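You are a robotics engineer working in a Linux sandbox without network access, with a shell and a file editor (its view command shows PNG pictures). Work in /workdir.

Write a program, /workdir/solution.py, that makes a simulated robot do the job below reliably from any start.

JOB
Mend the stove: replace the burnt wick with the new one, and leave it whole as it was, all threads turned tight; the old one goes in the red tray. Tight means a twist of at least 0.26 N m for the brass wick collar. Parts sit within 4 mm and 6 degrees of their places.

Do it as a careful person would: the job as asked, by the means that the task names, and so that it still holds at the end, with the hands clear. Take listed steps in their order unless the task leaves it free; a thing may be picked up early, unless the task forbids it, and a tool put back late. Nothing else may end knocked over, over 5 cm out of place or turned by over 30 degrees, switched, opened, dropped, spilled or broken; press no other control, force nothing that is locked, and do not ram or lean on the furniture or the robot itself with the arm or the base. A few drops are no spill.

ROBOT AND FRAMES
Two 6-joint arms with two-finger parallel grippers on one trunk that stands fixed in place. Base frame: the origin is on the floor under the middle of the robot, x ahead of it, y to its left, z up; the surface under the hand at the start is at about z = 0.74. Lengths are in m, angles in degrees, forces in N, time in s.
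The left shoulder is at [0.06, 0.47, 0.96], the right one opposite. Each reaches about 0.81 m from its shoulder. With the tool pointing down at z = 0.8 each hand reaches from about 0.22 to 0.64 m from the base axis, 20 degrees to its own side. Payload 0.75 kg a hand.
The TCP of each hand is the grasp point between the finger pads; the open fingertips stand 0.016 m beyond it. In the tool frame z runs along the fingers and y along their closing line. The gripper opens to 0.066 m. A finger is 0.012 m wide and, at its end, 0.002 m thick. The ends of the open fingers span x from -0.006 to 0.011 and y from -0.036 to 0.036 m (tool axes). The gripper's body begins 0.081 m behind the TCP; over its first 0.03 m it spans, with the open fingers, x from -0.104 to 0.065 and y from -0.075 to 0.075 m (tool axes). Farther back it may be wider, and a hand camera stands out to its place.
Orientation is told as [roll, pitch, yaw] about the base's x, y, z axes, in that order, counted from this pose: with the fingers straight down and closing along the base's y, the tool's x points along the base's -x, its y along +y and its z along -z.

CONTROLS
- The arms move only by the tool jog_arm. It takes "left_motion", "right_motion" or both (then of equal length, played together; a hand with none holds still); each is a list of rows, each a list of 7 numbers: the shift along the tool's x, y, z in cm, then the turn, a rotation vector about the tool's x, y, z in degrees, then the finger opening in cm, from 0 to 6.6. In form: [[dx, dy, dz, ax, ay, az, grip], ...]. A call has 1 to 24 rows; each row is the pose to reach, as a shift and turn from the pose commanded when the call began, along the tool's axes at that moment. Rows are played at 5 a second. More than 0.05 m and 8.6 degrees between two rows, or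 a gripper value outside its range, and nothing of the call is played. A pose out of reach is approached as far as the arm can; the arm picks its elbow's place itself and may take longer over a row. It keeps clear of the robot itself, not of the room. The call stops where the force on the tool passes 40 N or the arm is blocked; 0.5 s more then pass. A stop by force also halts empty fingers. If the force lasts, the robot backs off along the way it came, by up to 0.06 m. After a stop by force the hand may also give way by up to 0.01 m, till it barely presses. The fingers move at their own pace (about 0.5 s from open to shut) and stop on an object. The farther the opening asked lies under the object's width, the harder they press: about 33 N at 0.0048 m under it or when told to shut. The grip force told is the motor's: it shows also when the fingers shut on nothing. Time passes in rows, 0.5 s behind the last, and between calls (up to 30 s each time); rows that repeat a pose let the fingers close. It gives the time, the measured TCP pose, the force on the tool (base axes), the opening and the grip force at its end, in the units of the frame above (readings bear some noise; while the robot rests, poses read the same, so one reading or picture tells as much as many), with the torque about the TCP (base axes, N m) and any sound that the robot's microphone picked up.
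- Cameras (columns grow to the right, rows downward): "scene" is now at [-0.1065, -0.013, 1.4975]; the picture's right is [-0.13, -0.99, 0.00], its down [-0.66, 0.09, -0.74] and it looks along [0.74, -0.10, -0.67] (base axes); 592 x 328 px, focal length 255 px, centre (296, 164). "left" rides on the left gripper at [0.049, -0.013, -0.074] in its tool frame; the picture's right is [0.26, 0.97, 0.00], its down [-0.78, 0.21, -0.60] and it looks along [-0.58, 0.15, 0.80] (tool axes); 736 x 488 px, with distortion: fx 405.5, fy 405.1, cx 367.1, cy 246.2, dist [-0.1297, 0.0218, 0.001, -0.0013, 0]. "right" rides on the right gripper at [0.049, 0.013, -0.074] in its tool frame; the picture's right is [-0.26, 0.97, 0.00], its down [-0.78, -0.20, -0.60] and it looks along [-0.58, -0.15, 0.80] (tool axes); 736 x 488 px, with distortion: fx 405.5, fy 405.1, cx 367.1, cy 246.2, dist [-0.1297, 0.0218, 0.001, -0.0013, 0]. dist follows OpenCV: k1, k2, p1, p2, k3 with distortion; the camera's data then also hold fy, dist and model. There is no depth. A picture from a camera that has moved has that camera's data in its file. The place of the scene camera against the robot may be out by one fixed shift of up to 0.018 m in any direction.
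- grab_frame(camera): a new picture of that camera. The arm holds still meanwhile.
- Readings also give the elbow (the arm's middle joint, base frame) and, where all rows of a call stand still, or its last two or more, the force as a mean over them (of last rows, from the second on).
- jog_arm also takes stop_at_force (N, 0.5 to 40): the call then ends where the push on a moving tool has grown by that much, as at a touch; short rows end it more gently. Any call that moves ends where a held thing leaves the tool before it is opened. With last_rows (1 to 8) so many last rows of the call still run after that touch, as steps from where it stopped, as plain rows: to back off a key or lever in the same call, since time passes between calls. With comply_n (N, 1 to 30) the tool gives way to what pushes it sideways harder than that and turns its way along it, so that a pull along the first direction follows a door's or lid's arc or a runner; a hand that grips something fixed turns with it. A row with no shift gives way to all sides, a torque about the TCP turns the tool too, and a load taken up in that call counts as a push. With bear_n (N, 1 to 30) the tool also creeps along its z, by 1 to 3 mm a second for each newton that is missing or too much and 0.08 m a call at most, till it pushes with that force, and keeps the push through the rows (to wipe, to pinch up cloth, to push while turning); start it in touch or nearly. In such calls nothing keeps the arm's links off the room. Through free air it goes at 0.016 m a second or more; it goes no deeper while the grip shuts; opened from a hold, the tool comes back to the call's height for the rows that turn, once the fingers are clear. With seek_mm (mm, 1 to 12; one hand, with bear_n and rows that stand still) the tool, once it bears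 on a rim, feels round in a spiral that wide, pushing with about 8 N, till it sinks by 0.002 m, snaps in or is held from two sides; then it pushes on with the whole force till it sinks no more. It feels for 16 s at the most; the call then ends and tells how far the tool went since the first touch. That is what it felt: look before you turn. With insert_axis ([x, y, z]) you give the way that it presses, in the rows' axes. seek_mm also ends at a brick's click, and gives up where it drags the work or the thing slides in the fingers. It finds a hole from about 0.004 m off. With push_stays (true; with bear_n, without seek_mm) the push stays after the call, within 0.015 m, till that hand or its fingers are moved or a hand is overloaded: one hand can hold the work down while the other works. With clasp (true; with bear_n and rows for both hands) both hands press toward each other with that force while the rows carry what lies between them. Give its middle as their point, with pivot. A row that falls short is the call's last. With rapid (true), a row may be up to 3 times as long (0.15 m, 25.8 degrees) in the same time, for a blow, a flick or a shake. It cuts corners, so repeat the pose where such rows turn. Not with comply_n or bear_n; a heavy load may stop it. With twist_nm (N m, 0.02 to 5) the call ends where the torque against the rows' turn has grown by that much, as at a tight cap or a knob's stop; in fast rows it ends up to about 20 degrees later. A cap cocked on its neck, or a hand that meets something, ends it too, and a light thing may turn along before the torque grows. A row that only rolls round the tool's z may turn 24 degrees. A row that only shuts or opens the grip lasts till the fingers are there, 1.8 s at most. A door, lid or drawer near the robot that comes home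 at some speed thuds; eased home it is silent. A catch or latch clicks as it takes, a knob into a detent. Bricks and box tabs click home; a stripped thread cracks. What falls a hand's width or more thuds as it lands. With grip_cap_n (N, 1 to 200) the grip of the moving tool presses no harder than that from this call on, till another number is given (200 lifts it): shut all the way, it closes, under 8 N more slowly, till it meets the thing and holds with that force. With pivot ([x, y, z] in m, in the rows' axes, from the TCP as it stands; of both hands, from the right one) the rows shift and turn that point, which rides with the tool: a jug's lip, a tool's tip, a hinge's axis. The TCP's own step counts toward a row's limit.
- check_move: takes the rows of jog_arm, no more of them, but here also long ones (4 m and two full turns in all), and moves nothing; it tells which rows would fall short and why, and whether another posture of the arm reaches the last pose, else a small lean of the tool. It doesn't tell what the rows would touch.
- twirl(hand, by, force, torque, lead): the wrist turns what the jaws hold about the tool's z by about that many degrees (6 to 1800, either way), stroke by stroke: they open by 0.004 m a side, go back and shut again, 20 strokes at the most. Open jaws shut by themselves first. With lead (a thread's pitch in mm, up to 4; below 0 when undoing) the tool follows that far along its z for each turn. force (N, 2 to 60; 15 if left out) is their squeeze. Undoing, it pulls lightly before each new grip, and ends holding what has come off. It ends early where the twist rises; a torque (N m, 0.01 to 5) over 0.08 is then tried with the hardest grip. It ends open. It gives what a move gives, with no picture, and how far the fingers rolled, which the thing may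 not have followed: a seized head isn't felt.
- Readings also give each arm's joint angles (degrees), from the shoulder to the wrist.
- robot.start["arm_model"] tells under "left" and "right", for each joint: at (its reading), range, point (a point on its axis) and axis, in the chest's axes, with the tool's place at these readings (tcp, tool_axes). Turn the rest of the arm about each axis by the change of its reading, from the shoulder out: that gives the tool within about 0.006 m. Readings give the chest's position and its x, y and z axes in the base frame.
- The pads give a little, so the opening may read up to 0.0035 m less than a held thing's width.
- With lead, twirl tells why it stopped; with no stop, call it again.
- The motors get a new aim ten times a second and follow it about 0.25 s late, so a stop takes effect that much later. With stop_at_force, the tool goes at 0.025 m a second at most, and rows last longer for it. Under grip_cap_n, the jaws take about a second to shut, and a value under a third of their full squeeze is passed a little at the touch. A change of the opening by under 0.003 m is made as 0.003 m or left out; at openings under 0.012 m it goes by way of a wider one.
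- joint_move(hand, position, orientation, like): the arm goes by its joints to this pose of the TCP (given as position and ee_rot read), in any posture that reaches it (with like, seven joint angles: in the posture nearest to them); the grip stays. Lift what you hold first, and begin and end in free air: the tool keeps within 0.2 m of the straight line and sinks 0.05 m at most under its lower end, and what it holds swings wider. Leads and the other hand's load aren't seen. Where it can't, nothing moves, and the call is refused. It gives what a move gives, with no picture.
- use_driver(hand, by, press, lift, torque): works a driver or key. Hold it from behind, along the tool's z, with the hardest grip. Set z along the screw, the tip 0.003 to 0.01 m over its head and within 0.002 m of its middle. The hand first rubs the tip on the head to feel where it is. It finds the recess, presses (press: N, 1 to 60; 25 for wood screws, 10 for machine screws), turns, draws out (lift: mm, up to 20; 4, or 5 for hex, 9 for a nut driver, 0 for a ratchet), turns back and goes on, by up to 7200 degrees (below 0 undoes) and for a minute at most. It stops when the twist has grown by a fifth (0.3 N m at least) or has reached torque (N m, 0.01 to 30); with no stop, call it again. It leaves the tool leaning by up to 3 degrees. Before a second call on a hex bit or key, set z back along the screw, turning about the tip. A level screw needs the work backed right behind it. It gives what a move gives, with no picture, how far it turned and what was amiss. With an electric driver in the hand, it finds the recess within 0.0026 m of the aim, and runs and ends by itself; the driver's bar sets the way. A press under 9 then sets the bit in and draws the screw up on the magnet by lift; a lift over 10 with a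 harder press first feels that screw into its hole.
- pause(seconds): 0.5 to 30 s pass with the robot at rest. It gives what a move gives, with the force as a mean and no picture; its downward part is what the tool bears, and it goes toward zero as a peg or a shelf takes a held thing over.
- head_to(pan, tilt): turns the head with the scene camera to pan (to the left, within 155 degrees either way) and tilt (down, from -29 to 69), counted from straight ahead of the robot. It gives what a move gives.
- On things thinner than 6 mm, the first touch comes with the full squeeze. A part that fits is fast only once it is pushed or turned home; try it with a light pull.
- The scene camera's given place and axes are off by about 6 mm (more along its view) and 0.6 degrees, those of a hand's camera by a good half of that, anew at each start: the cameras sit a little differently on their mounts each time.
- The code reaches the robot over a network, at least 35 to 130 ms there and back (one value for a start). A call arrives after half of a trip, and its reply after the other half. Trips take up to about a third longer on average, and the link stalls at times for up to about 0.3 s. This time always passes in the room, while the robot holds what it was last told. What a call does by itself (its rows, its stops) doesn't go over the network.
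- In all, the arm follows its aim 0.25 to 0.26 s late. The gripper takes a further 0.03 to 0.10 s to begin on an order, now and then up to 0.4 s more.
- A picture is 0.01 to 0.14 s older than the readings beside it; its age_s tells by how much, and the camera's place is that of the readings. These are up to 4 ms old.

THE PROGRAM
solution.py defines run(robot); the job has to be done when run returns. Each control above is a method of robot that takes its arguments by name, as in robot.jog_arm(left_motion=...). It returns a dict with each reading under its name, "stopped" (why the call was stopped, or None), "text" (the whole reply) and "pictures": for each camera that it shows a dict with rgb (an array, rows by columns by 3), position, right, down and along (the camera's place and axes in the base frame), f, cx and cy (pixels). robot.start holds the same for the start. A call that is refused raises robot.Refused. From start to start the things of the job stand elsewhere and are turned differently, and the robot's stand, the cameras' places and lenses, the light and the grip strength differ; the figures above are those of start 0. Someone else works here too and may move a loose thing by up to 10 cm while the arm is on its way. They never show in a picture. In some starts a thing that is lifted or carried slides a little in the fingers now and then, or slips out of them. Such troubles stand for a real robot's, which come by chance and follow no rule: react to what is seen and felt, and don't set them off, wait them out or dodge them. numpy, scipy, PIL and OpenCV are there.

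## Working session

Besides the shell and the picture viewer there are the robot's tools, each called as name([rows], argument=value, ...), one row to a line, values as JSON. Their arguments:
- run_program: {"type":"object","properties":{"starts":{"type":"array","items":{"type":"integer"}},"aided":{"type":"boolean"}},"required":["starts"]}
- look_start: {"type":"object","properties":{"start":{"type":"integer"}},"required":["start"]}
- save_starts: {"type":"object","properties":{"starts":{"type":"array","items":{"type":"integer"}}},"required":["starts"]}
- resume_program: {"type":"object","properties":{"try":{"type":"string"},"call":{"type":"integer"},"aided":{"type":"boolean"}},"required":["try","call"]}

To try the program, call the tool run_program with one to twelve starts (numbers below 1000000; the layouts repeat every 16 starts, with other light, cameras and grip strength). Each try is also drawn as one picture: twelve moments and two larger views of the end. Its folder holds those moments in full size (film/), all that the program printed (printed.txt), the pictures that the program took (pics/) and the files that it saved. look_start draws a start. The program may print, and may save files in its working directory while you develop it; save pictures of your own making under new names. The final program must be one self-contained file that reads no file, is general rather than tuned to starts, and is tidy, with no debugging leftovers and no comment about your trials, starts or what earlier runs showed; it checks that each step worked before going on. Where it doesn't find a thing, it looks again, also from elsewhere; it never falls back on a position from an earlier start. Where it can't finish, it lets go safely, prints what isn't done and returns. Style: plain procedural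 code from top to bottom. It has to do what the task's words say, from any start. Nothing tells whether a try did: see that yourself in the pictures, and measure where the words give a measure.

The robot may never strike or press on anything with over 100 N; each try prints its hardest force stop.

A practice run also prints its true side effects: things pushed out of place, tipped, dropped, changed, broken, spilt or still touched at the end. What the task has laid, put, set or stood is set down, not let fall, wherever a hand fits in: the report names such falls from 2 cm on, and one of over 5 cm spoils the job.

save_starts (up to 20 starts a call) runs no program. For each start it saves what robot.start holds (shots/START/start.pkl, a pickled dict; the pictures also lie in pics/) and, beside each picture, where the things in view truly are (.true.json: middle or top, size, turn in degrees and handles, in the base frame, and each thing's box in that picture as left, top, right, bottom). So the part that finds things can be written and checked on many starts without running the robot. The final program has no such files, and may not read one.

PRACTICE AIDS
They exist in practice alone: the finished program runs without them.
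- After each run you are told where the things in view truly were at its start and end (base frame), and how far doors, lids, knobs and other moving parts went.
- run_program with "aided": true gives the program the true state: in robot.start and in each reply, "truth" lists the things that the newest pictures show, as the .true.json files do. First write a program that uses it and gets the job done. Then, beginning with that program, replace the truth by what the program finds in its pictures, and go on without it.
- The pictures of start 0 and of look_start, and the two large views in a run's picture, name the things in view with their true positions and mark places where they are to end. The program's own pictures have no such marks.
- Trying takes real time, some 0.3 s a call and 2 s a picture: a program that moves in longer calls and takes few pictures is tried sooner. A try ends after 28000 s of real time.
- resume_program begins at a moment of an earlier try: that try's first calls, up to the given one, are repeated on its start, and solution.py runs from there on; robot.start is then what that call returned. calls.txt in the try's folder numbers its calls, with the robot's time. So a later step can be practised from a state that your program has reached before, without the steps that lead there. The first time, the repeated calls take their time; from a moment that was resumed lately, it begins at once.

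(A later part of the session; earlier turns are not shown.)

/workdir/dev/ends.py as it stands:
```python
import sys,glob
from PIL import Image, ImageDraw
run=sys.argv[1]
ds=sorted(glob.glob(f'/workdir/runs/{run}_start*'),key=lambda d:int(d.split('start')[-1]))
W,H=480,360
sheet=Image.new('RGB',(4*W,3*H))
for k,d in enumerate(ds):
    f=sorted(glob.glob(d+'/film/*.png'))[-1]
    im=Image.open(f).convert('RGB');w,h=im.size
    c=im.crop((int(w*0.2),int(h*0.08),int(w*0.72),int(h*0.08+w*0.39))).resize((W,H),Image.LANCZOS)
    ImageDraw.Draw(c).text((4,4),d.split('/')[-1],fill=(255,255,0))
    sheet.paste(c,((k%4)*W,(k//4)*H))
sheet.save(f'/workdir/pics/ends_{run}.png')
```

View /workdir/pics/ends_051.png

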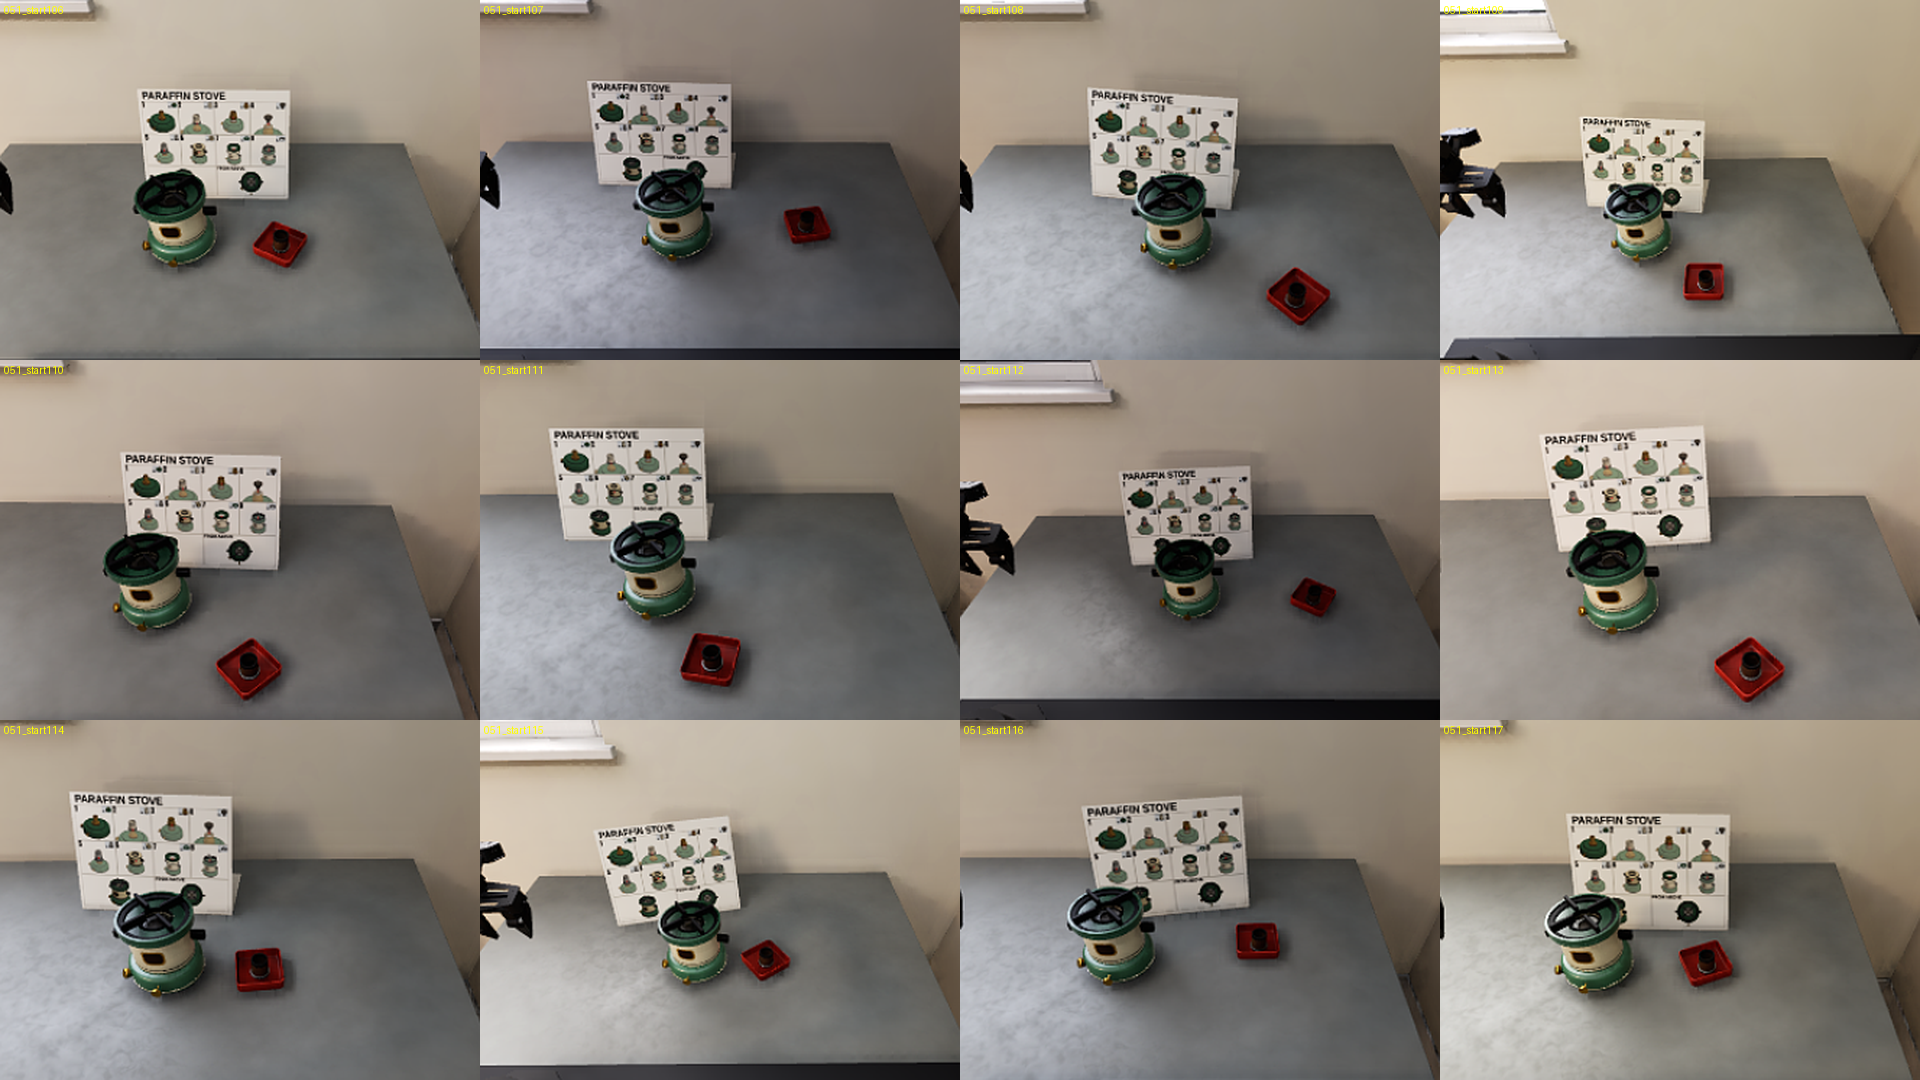

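run_program(starts=[118,119,120,121,122,123,124,125,126,127,128,129])

```text
start 118: the program ran to its end; ended at 932 s after 435 calls; force stops 0; side effects: none; picture: runs/052_start118/film.png
truly, at the start (base frame, m): new wick middle [0.599, 0.053, 0.763], turned 166.0 degrees; flame spreader middle [0.55, 0.2, 0.86], turned -90.0 degrees; burner cone middle [0.55, 0.2, 0.844], turned -90.0 degrees; stove chimney middle [0.55, 0.2, 0.85], turned -90.0 degrees; stove top plate middle [0.55, 0.2, 0.902], turned -90.0 degrees; iron pan rest middle [0.55, 0.2, 0.913], turned -90.0 degrees; stove scrap top [0.536, -0.078, 0.744], turned -57.0 degrees; paraffin stove tank middle [0.539, 0.201, 0.799], turned -90.0 degrees; red tray middle [0.536, -0.078, 0.755], turned -57.0 degrees
truly, at the end (base frame, m): flame spreader middle [0.547, 0.2, 0.86], turned -93.0 degrees; burner cone middle [0.548, 0.199, 0.844], turned -91.0 degrees; stove chimney middle [0.546, 0.201, 0.85], turned -93.0 degrees; stove top plate middle [0.547, 0.201, 0.902], turned -97.0 degrees; iron pan rest middle [0.549, 0.201, 0.913], turned -94.0 degrees; burnt wick middle [0.523, -0.065, 0.767], turned -113.0 degrees; stove scrap top [0.538, -0.079, 0.744], turned -57.0 degrees; paraffin stove tank middle [0.537, 0.202, 0.799], turned -94.0 degrees
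Trying again: the pan rest is not where it should be.
The stove is mended.

start 119: the program ran to its end; ended at 898 s after 421 calls; force stops 0; side effects: none; picture: runs/052_start119/film.png
truly, at the start (base frame, m): new wick middle [0.387, 0.021, 0.763], turned 65.0 degrees; flame spreader middle [0.55, 0.25, 0.86], turned -90.0 degrees; burner cone middle [0.55, 0.25, 0.844], turned -90.0 degrees; stove chimney middle [0.55, 0.25, 0.85], turned -90.0 degrees; stove top plate middle [0.55, 0.25, 0.902], turned -90.0 degrees; iron pan rest middle [0.55, 0.25, 0.913], turned -90.0 degrees; stove scrap top [0.575, -0.007, 0.744], turned 57.0 degrees; paraffin stove tank middle [0.539, 0.251, 0.799], turned -90.0 degrees; red tray middle [0.575, -0.007, 0.755], turned 57.0 degrees
truly, at the end (base frame, m): flame spreader middle [0.55, 0.251, 0.86], turned -93.0 degrees; burner cone middle [0.551, 0.252, 0.844], turned -89.0 degrees; stove chimney middle [0.55, 0.252, 0.85], turned -93.0 degrees; stove top plate middle [0.55, 0.253, 0.902], turned -78.0 degrees; iron pan rest middle [0.55, 0.253, 0.913], turned -92.0 degrees; burnt wick middle [0.577, -0.007, 0.767], turned -83.0 degrees; stove scrap top [0.576, -0.009, 0.744], turned 57.0 degrees; paraffin stove tank middle [0.539, 0.253, 0.799], turned -93.0 degrees
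Trying again: the top plate slipped out of the fingers.
The stove is mended.

start 120: the program ran to its end; ended at 930 s after 437 calls; force stops 0; side effects: none; picture: runs/052_start120/film.png
truly, at the start (base frame, m): new wick middle [0.348, 0.071, 0.763], turned -36.0 degrees; flame spreader middle [0.55, 0.3, 0.86], turned -90.0 degrees; burner cone middle [0.55, 0.3, 0.844], turned -90.0 degrees; stove chimney middle [0.55, 0.3, 0.85], turned -90.0 degrees; stove top plate middle [0.55, 0.3, 0.902], turned -90.0 degrees; iron pan rest middle [0.55, 0.3, 0.913], turned -90.0 degrees; stove scrap top [0.552, 0.035, 0.744], turned -113.0 degrees; paraffin stove tank middle [0.539, 0.301, 0.799], turned -90.0 degrees; red tray middle [0.552, 0.035, 0.755], turned -113.0 degrees
truly, at the end (base frame, m): flame spreader middle [0.55, 0.298, 0.86], turned -93.0 degrees; burner cone middle [0.549, 0.299, 0.844], turned -94.0 degrees; stove chimney middle [0.55, 0.299, 0.85], turned -92.0 degrees; stove top plate middle [0.549, 0.299, 0.902], turned -86.0 degrees; iron pan rest middle [0.548, 0.299, 0.913], turned -93.0 degrees; burnt wick middle [0.553, 0.032, 0.767], turned -110.0 degrees; stove scrap top [0.553, 0.034, 0.744], turned -113.0 degrees; paraffin stove tank middle [0.537, 0.3, 0.799], turned -93.0 degrees
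Trying again: the top plate slipped out of the fingers.
The stove is mended.

start 121: the program ran to its end; ended at 910 s after 427 calls; force stops 0; side effects: none; picture: runs/052_start121/film.png
truly, at the start (base frame, m): new wick middle [0.398, 0.026, 0.763], turned 147.0 degrees; flame spreader middle [0.55, 0.2, 0.86], turned -90.0 degrees; burner cone middle [0.55, 0.2, 0.844], turned -90.0 degrees; stove chimney middle [0.55, 0.2, 0.85], turned -90.0 degrees; stove top plate middle [0.55, 0.2, 0.902], turned -90.0 degrees; iron pan rest middle [0.55, 0.2, 0.913], turned -90.0 degrees; stove scrap top [0.581, 0.015, 0.744], turned 88.0 degrees; paraffin stove tank middle [0.538, 0.201, 0.799], turned -90.0 degrees; red tray middle [0.581, 0.015, 0.755], turned 88.0 degrees
truly, at the end (base frame, m): flame spreader middle [0.541, 0.199, 0.86], turned -99.0 degrees; burner cone middle [0.542, 0.198, 0.844], turned -96.0 degrees; stove chimney middle [0.541, 0.198, 0.85], turned -98.0 degrees; stove top plate middle [0.54, 0.198, 0.902], turned -101.0 degrees; iron pan rest middle [0.54, 0.197, 0.913], turned -98.0 degrees; burnt wick middle [0.577, 0.015, 0.767], turned -99.0 degrees; stove scrap top [0.581, 0.015, 0.744], turned 88.0 degrees; paraffin stove tank middle [0.53, 0.201, 0.799], turned -98.0 degrees
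The stove is mended.

start 122: the program ran to its end; ended at 846 s after 399 calls; force stops 0; side effects: none; picture: runs/052_start122/film.png
truly, at the start (base frame, m): new wick middle [0.398, -0.048, 0.763], turned 166.0 degrees; flame spreader middle [0.55, 0.25, 0.86], turned -90.0 degrees; burner cone middle [0.55, 0.25, 0.844], turned -90.0 degrees; stove chimney middle [0.55, 0.25, 0.85], turned -90.0 degrees; stove top plate middle [0.55, 0.25, 0.902], turned -90.0 degrees; iron pan rest middle [0.55, 0.25, 0.913], turned -90.0 degrees; stove scrap top [0.527, -0.009, 0.744], turned -120.0 degrees; paraffin stove tank middle [0.539, 0.251, 0.799], turned -90.0 degrees; red tray middle [0.527, -0.009, 0.755], turned -120.0 degrees
truly, at the end (base frame, m): flame spreader middle [0.55, 0.249, 0.86], turned -91.0 degrees; burner cone middle [0.55, 0.249, 0.844], turned -91.0 degrees; stove chimney middle [0.549, 0.25, 0.85], turned -92.0 degrees; stove top plate middle [0.55, 0.25, 0.902], turned -94.0 degrees; iron pan rest middle [0.55, 0.25, 0.913], turned -90.0 degrees; burnt wick middle [0.53, -0.01, 0.767], turned -112.0 degrees; stove scrap top [0.528, -0.01, 0.744], turned -120.0 degrees; paraffin stove tank middle [0.538, 0.251, 0.799], turned -91.0 degrees
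Trying again: the wick collar is not where it should be.
The stove is mended.

start 123: the program ran to its end; ended at 988 s after 467 calls; force stops 0; side effects: none; picture: runs/052_start123/film.png
truly, at the start (base frame, m): new wick middle [0.413, -0.036, 0.763], turned -50.0 degrees; flame spreader middle [0.55, 0.2, 0.86], turned -90.0 degrees; burner cone middle [0.55, 0.2, 0.844], turned -90.0 degrees; stove chimney middle [0.55, 0.2, 0.85], turned -90.0 degrees; stove top plate middle [0.55, 0.2, 0.902], turned -90.0 degrees; iron pan rest middle [0.55, 0.2, 0.913], turned -90.0 degrees; stove scrap top [0.583, -0.153, 0.744], turned -79.0 degrees; paraffin stove tank middle [0.539, 0.201, 0.799], turned -90.0 degrees; red tray middle [0.583, -0.153, 0.755], turned -79.0 degrees
truly, at the end (base frame, m): flame spreader middle [0.546, 0.2, 0.86], turned -96.0 degrees; burner cone middle [0.544, 0.2, 0.844], turned -95.0 degrees; stove chimney middle [0.545, 0.2, 0.85], turned -96.0 degrees; stove top plate middle [0.546, 0.201, 0.902], turned -97.0 degrees; iron pan rest middle [0.548, 0.2, 0.913], turned -95.0 degrees; burnt wick middle [0.573, -0.153, 0.767], turned -150.0 degrees; stove scrap top [0.583, -0.153, 0.744], turned -79.0 degrees; paraffin stove tank middle [0.535, 0.202, 0.799], turned -96.0 degrees
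The stove is mended.

start 124: the program ran to its end; ended at 1021 s after 492 calls; force stops 0; side effects: none; picture: runs/052_start124/film.png
truly, at the start (base frame, m): new wick middle [0.529, -0.108, 0.763], turned -30.0 degrees; flame spreader middle [0.55, 0.15, 0.86], turned -90.0 degrees; burner cone middle [0.55, 0.15, 0.844], turned -90.0 degrees; stove chimney middle [0.55, 0.15, 0.85], turned -90.0 degrees; stove top plate middle [0.55, 0.15, 0.902], turned -90.0 degrees; iron pan rest middle [0.55, 0.15, 0.913], turned -90.0 degrees; stove scrap top [0.373, -0.14, 0.744], turned 45.0 degrees; red tray middle [0.373, -0.14, 0.755], turned 45.0 degrees; paraffin stove tank middle [0.538, 0.151, 0.799], turned -90.0 degrees
truly, at the end (base frame, m): flame spreader middle [0.549, 0.151, 0.86], turned -90.0 degrees; burner cone middle [0.549, 0.152, 0.844], turned -96.0 degrees; stove chimney middle [0.548, 0.151, 0.85], turned -89.0 degrees; stove top plate middle [0.549, 0.152, 0.902], turned -88.0 degrees; iron pan rest middle [0.55, 0.151, 0.913], turned -89.0 degrees; burnt wick middle [0.375, -0.143, 0.767], turned -120.0 degrees; stove scrap top [0.374, -0.141, 0.744], turned 45.0 degrees
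Trying again: the burner cone is not where it should be.
The stove is mended.

start 125: the program ran to its end; ended at 953 s after 446 calls; force stops 0; side effects: none; picture: runs/052_start125/film.png
truly, at the start (base frame, m): new wick middle [0.582, 0.095, 0.763], turned 59.0 degrees; flame spreader middle [0.55, 0.25, 0.86], turned -90.0 degrees; burner cone middle [0.55, 0.25, 0.844], turned -90.0 degrees; stove chimney middle [0.55, 0.25, 0.85], turned -90.0 degrees; stove top plate middle [0.55, 0.25, 0.902], turned -90.0 degrees; iron pan rest middle [0.55, 0.25, 0.913], turned -90.0 degrees; stove scrap top [0.377, 0.055, 0.744], turned -91.0 degrees; red tray middle [0.377, 0.055, 0.755], turned -91.0 degrees; paraffin stove tank middle [0.539, 0.251, 0.799], turned -90.0 degrees
truly, at the end (base frame, m): flame spreader middle [0.546, 0.248, 0.86], turned -91.0 degrees; burner cone middle [0.546, 0.247, 0.844], turned -91.0 degrees; stove chimney middle [0.546, 0.248, 0.85], turned -92.0 degrees; stove top plate middle [0.547, 0.249, 0.902], turned -94.0 degrees; iron pan rest middle [0.549, 0.248, 0.913], turned -91.0 degrees; burnt wick middle [0.378, 0.052, 0.767], turned -120.0 degrees; stove scrap top [0.379, 0.054, 0.744], turned -91.0 degrees; paraffin stove tank middle [0.535, 0.25, 0.799], turned -92.0 degrees
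The stove is mended.

start 126: the program ran to its end; ended at 939 s after 455 calls; force stops 0; side effects: none; picture: runs/052_start126/film.png
truly, at the start (base frame, m): new wick middle [0.506, 0.081, 0.763], turned -32.0 degrees; burner cone middle [0.55, 0.3, 0.844], turned -90.0 degrees; stove chimney middle [0.55, 0.3, 0.85], turned -90.0 degrees; stove top plate middle [0.55, 0.3, 0.902], turned -90.0 degrees; iron pan rest middle [0.55, 0.3, 0.913], turned -90.0 degrees; stove scrap top [0.351, 0.054, 0.744], turned -48.0 degrees; red tray middle [0.351, 0.054, 0.755], turned -48.0 degrees; paraffin stove tank middle [0.538, 0.301, 0.799], turned -90.0 degrees
truly, at the end (base frame, m): flame spreader middle [0.553, 0.302, 0.86], turned -92.0 degrees; burner cone middle [0.552, 0.303, 0.844], turned -93.0 degrees; stove chimney middle [0.552, 0.302, 0.85], turned -91.0 degrees; stove top plate middle [0.552, 0.303, 0.902], turned -89.0 degrees; iron pan rest middle [0.551, 0.302, 0.913], turned -92.0 degrees; burnt wick middle [0.351, 0.051, 0.767], turned -132.0 degrees; stove scrap top [0.352, 0.053, 0.744], turned -48.0 degrees; paraffin stove tank middle [0.54, 0.303, 0.799], turned -92.0 degrees
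The stove is mended.

start 127: the program ran to its end; ended at 1053 s after 473 calls; force stops 0; side effects: none; picture: runs/052_start127/film.png
truly, at the start (base frame, m): new wick middle [0.612, 0.061, 0.763], turned -50.0 degrees; flame spreader middle [0.6, 0.25, 0.86], turned -90.0 degrees; burner cone middle [0.6, 0.25, 0.844], turned -90.0 degrees; stove chimney middle [0.6, 0.25, 0.85], turned -90.0 degrees; stove top plate middle [0.6, 0.25, 0.902], turned -90.0 degrees; iron pan rest middle [0.6, 0.25, 0.913], turned -90.0 degrees; stove scrap top [0.388, 0.103, 0.744], turned 79.0 degrees; red tray middle [0.388, 0.103, 0.755], turned 79.0 degrees
truly, at the end (base frame, m): flame spreader middle [0.598, 0.249, 0.86], turned -53.0 degrees; burner cone middle [0.597, 0.25, 0.844], turned -94.0 degrees; stove chimney middle [0.597, 0.25, 0.85], turned -94.0 degrees; stove top plate middle [0.596, 0.251, 0.902], turned -94.0 degrees; iron pan rest middle [0.596, 0.251, 0.913], turned -92.0 degrees; burnt wick middle [0.385, 0.099, 0.767], turned -117.0 degrees; stove scrap top [0.389, 0.101, 0.744], turned 79.0 degrees; paraffin stove tank middle [0.585, 0.251, 0.799], turned -93.0 degrees
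Trying again: the flame spreader is not where it should be.
The stove is mended.

start 128: the program ran to its end; ended at 1011 s after 481 calls; force stops 0; side effects: none; picture: runs/052_start128/film.png
truly, at the start (base frame, m): new wick middle [0.382, 0.047, 0.763], turned -6.0 degrees; flame spreader middle [0.55, 0.15, 0.86], turned -90.0 degrees; burner cone middle [0.55, 0.15, 0.844], turned -90.0 degrees; stove chimney middle [0.55, 0.15, 0.85], turned -90.0 degrees; stove top plate middle [0.55, 0.15, 0.902], turned -90.0 degrees; iron pan rest middle [0.55, 0.15, 0.913], turned -90.0 degrees; stove scrap top [0.544, -0.225, 0.744], turned -123.0 degrees; red tray middle [0.544, -0.225, 0.755], turned -123.0 degrees
truly, at the end (base frame, m): flame spreader middle [0.548, 0.151, 0.86], turned -89.0 degrees; burner cone middle [0.549, 0.152, 0.844], turned -89.0 degrees; stove chimney middle [0.548, 0.153, 0.85], turned -87.0 degrees; stove top plate middle [0.549, 0.153, 0.902], turned -86.0 degrees; iron pan rest middle [0.549, 0.152, 0.913], turned -87.0 degrees; burnt wick middle [0.545, -0.227, 0.767], turned -162.0 degrees; stove scrap top [0.544, -0.225, 0.744], turned -123.0 degrees; red tray middle [0.544, -0.225, 0.755], turned -123.0 degrees
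Trying again: the wick collar slipped out of the fingers.
The stove is mended.

start 129: the program ran to its end; ended at 897 s after 433 calls; force stops 0; side effects: none; picture: runs/052_start129/film.png
truly, at the start (base frame, m): new wick middle [0.537, 0.062, 0.763], turned 105.0 degrees; flame spreader middle [0.55, 0.25, 0.86], turned -90.0 degrees; burner cone middle [0.55, 0.25, 0.844], turned -90.0 degrees; stove chimney middle [0.55, 0.25, 0.85], turned -90.0 degrees; stove top plate middle [0.55, 0.25, 0.902], turned -90.0 degrees; iron pan rest middle [0.55, 0.25, 0.913], turned -90.0 degrees; stove scrap top [0.359, -0.046, 0.744], turned -51.0 degrees; red tray middle [0.359, -0.046, 0.755], turned -51.0 degrees; paraffin stove tank middle [0.539, 0.251, 0.799], turned -90.0 degrees
truly, at the end (base frame, m): flame spreader middle [0.552, 0.25, 0.86], turned -90.0 degrees; burner cone middle [0.551, 0.25, 0.844], turned -91.0 degrees; stove chimney middle [0.551, 0.25, 0.85], turned -90.0 degrees; stove top plate middle [0.551, 0.251, 0.902], turned -91.0 degrees; iron pan rest middle [0.552, 0.25, 0.913], turned -91.0 degrees; burnt wick middle [0.358, -0.047, 0.767], turned -129.0 degrees; stove scrap top [0.359, -0.046, 0.744], turned -51.0 degrees; paraffin stove tank middle [0.539, 0.251, 0.799], turned -91.0 degrees
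Trying again: the fingers did not close on the chimney as they should.
Trying again: the chimney is not where it should be.
The stove is mended.
```

```bash
cd /workdir && python dev/ends.py 052 && python - <<'E'
import numpy as np
T={118:((537,202,-94),[(547,200),(548,199),(546,201),(547,201),(549,201)],(-93,-94)),
119:((539,253,-93),[(550,251),(551,252),(550,252),(550,253),(550,253)],(-93,-92)),
120:((537,300,-93),[(550,298),(549,299),(550,299),(549,299),(548,299)],(-92,-93)),
121:((530,201,-98),[(541,199),(542,198),(541,198),(540,198),(540,197)],(-98,-98)),
122:((538,251,-91),[(550,249),(550,249),(549,250),(550,250),(550,250)],(-92,-90)),
123:((535,202,-96),[(546,200),(544,200),(545,200),(546,201),(548,200)],(-96,-95)),
125:((535,250,-92),[(546,248),(546,247),(546,248),(547,249),(549,248)],(-92,-91)),
126:((540,303,-92),[(553,302),(552,303),(552,302),(552,303),(551,302)],(-91,-92)),
127:((585,251,-93),[(598,249),(597,250),(597,250),(596,251),(596,251)],(-94,-92)),
129:((539,251,-91),[(552,250),(551,250),(551,250),(551,251),(552,250)],(-90,-91))}
for s,((x,y,t),ps,ys) in T.items():
    a=np.radians(t+90);ax=np.array([x+np.cos(a)*11.8+np.sin(a),y+np.sin(a)*11.8-np.cos(a)])
    print(s,np.linalg.norm(np.array(ps)-ax,axis=1).round(1),np.array(ys)-t)
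E
cmp solution.py dev/final_051.py && echo same; grep -n "open(\|pickle\|truth\|import " solution.py; grep -n "#" solution.py | head -120
```

```text
118 [1.7 1.4 2.8 1.9 0.9] [1 0]
119 [0.8 0.7 1.  1.8 1.8] [0 1]
120 [1.3 0.7 1.4 0.7 1. ] [1 0]
121 [0.8 0.6 0.7 1.6 2.1] [0 0]
122 [0.8 0.8 0.8 0.3 0.3] [-1  1]
123 [0.7 2.6 1.6 1.4 1.4] [0 1]
125 [1.  1.8 1.  0.5 2.3] [0 1]
126 [1.3 1.4 0.5 1.4 0.9] [1 0]
127 [1.3 0.7 0.7 1.8 1.8] [-1  1]
129 [1.2 0.3 0.3 1.2 1.2] [1 0]
same
6:from itertools import chain, compress, islice, product
8:import cv2
9:import numpy as np
10:from numpy.linalg import inv, norm
11:from scipy.ndimage import maximum_filter
12:from scipy.optimize import least_squares
13:from scipy.spatial import ConvexHull
14:from scipy.spatial.distance import cdist
15:from scipy.spatial.transform import Rotation
36:# ---------------------------------------------------------------- poses
104:# ---------------------------------------------------------------- solids
227:# ---------------------------------------------------------------- pictures
370:# ---------------------------------------------------------------- the things of the job
372:# Shapes are in mm, with z up from the tank's foot as the stove stands whole.
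406:# The robot's own stand, in the base frame.
539:# ---------------------------------------------------------------- arm model
542:ARM_LENGTH = 0.606      # from the shoulder to the wrist
583:# ---------------------------------------------------------------- moving
585:DOWN = np.diag([-1.0, 1.0, -1.0])                           # the tool's axes with the fingers straight down
586:FRICTION = np.array([0.30, 0.65, 0.35, 0.12, 0.15, 0.15])   # degrees by which a moving joint trails its command
587:SAG = np.array([0, 2.1, 1.7, 1.5, 1.5, 0])                  # degrees that a joint gives per metre of lever
588:SAG_FORCE = 10.0                                            # the load (N) at the tool that would give as much
889:# ---------------------------------------------------------------- looking
891:SEEN = 0.35     # the share of a model's edges that must match for the thing to count as seen
892:SURE = 0.47     # the same where it was not expected just so
893:FAINT = 0.27    # and where it is all but certain to be there
1050:# ---------------------------------------------------------------- calibrating
1149:# ---------------------------------------------------------------- finding
1430:# ---------------------------------------------------------------- planning
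1432:PAD = 0.003         # the middle of the finger pads along the tool's x
1433:STANDOFF = 0.042    # how far back along its fingers the hand comes in from
1434:THREAD = 0.006      # how high the collar sits before its thread takes
1435:SPARE = 0.005       # reach that a plan keeps in hand
1436:PUSH = 0.055        # how far a fallen part is pushed where there is no room to take it
1661:# ---------------------------------------------------------------- carrying
1663:PRESS = 0.004       # how far the command goes on beyond a touch
1872:        # The wide parts hide the tank and have some play, which must not add up from one to the next.
2045:# ---------------------------------------------------------------- the collar
2047:WRIST_END = 160     # degrees that the wrist turns either way in a stroke
2048:TIGHT = 0.26        # N m that the collar needs
2049:TWIST = 0.36        # N m that it is given
2175:# ---------------------------------------------------------------- the job
```

View /workdir/pics/ends_052.png

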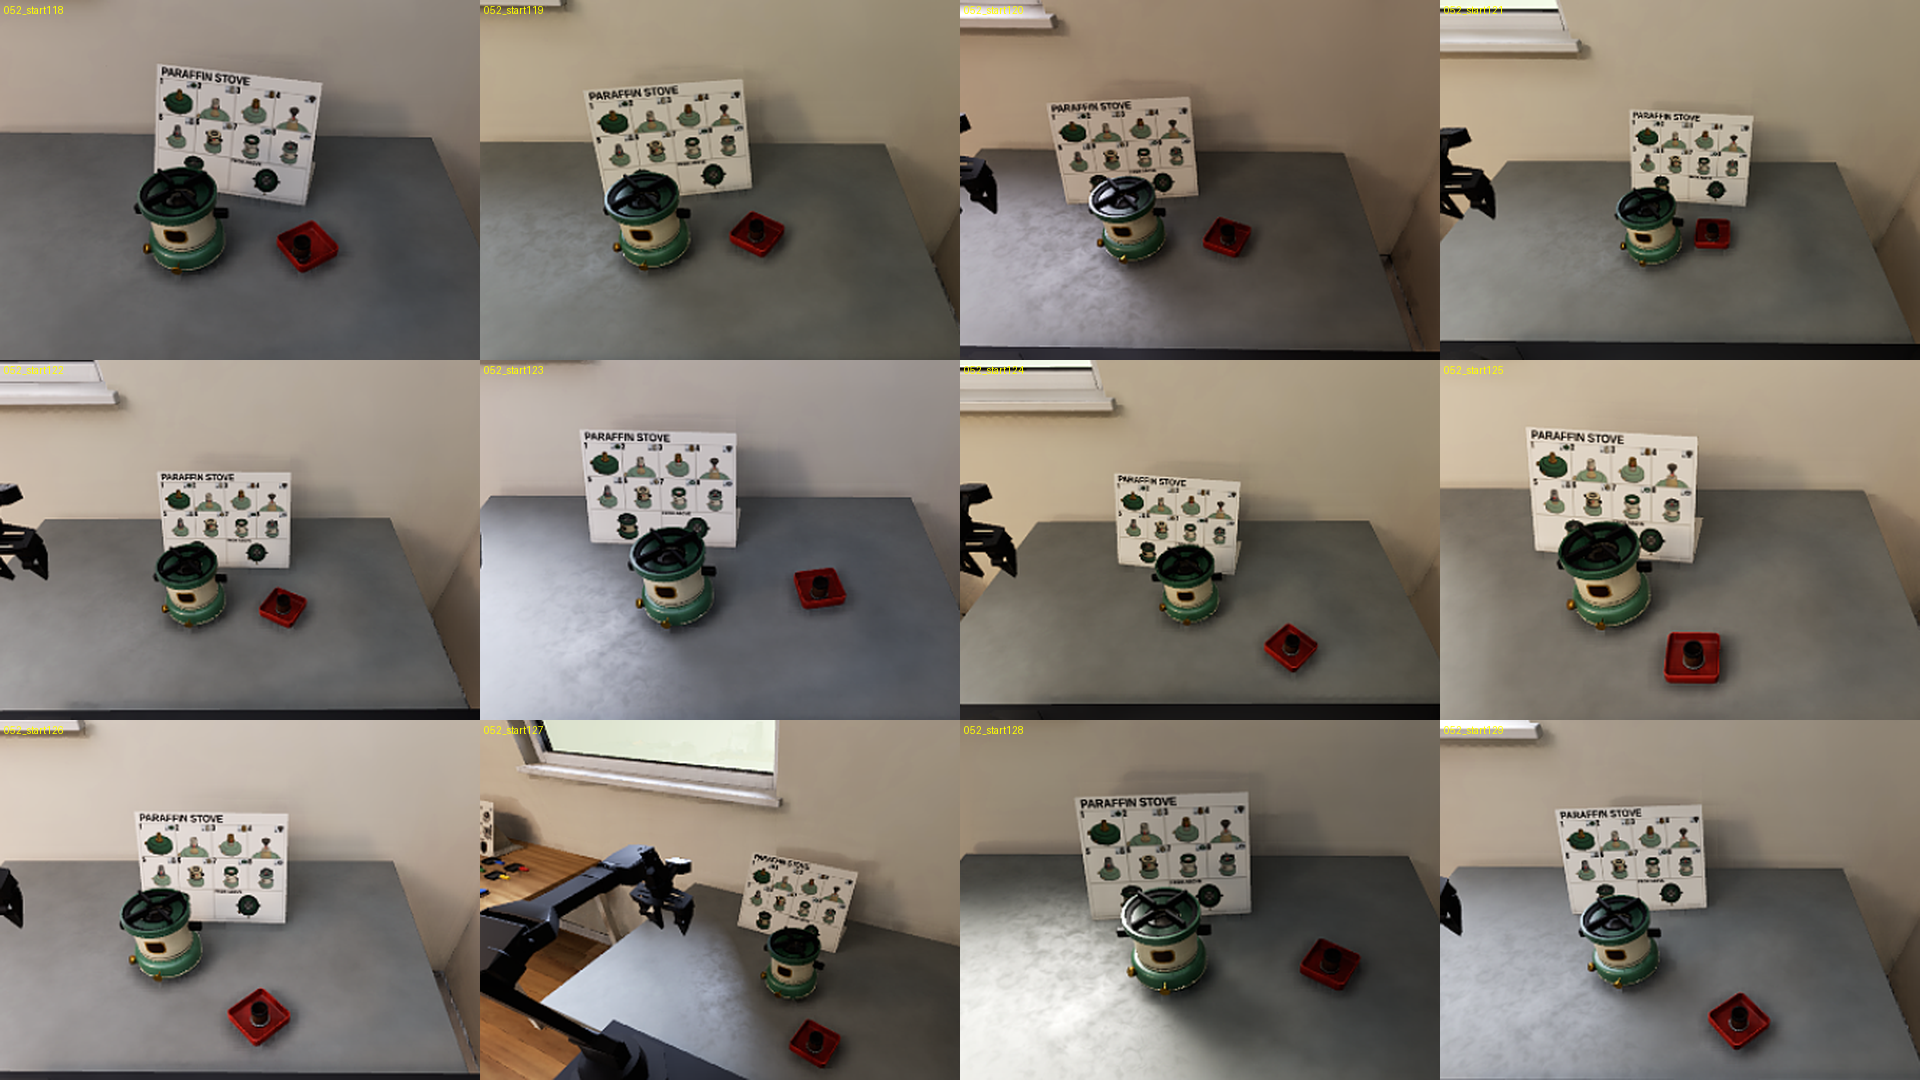

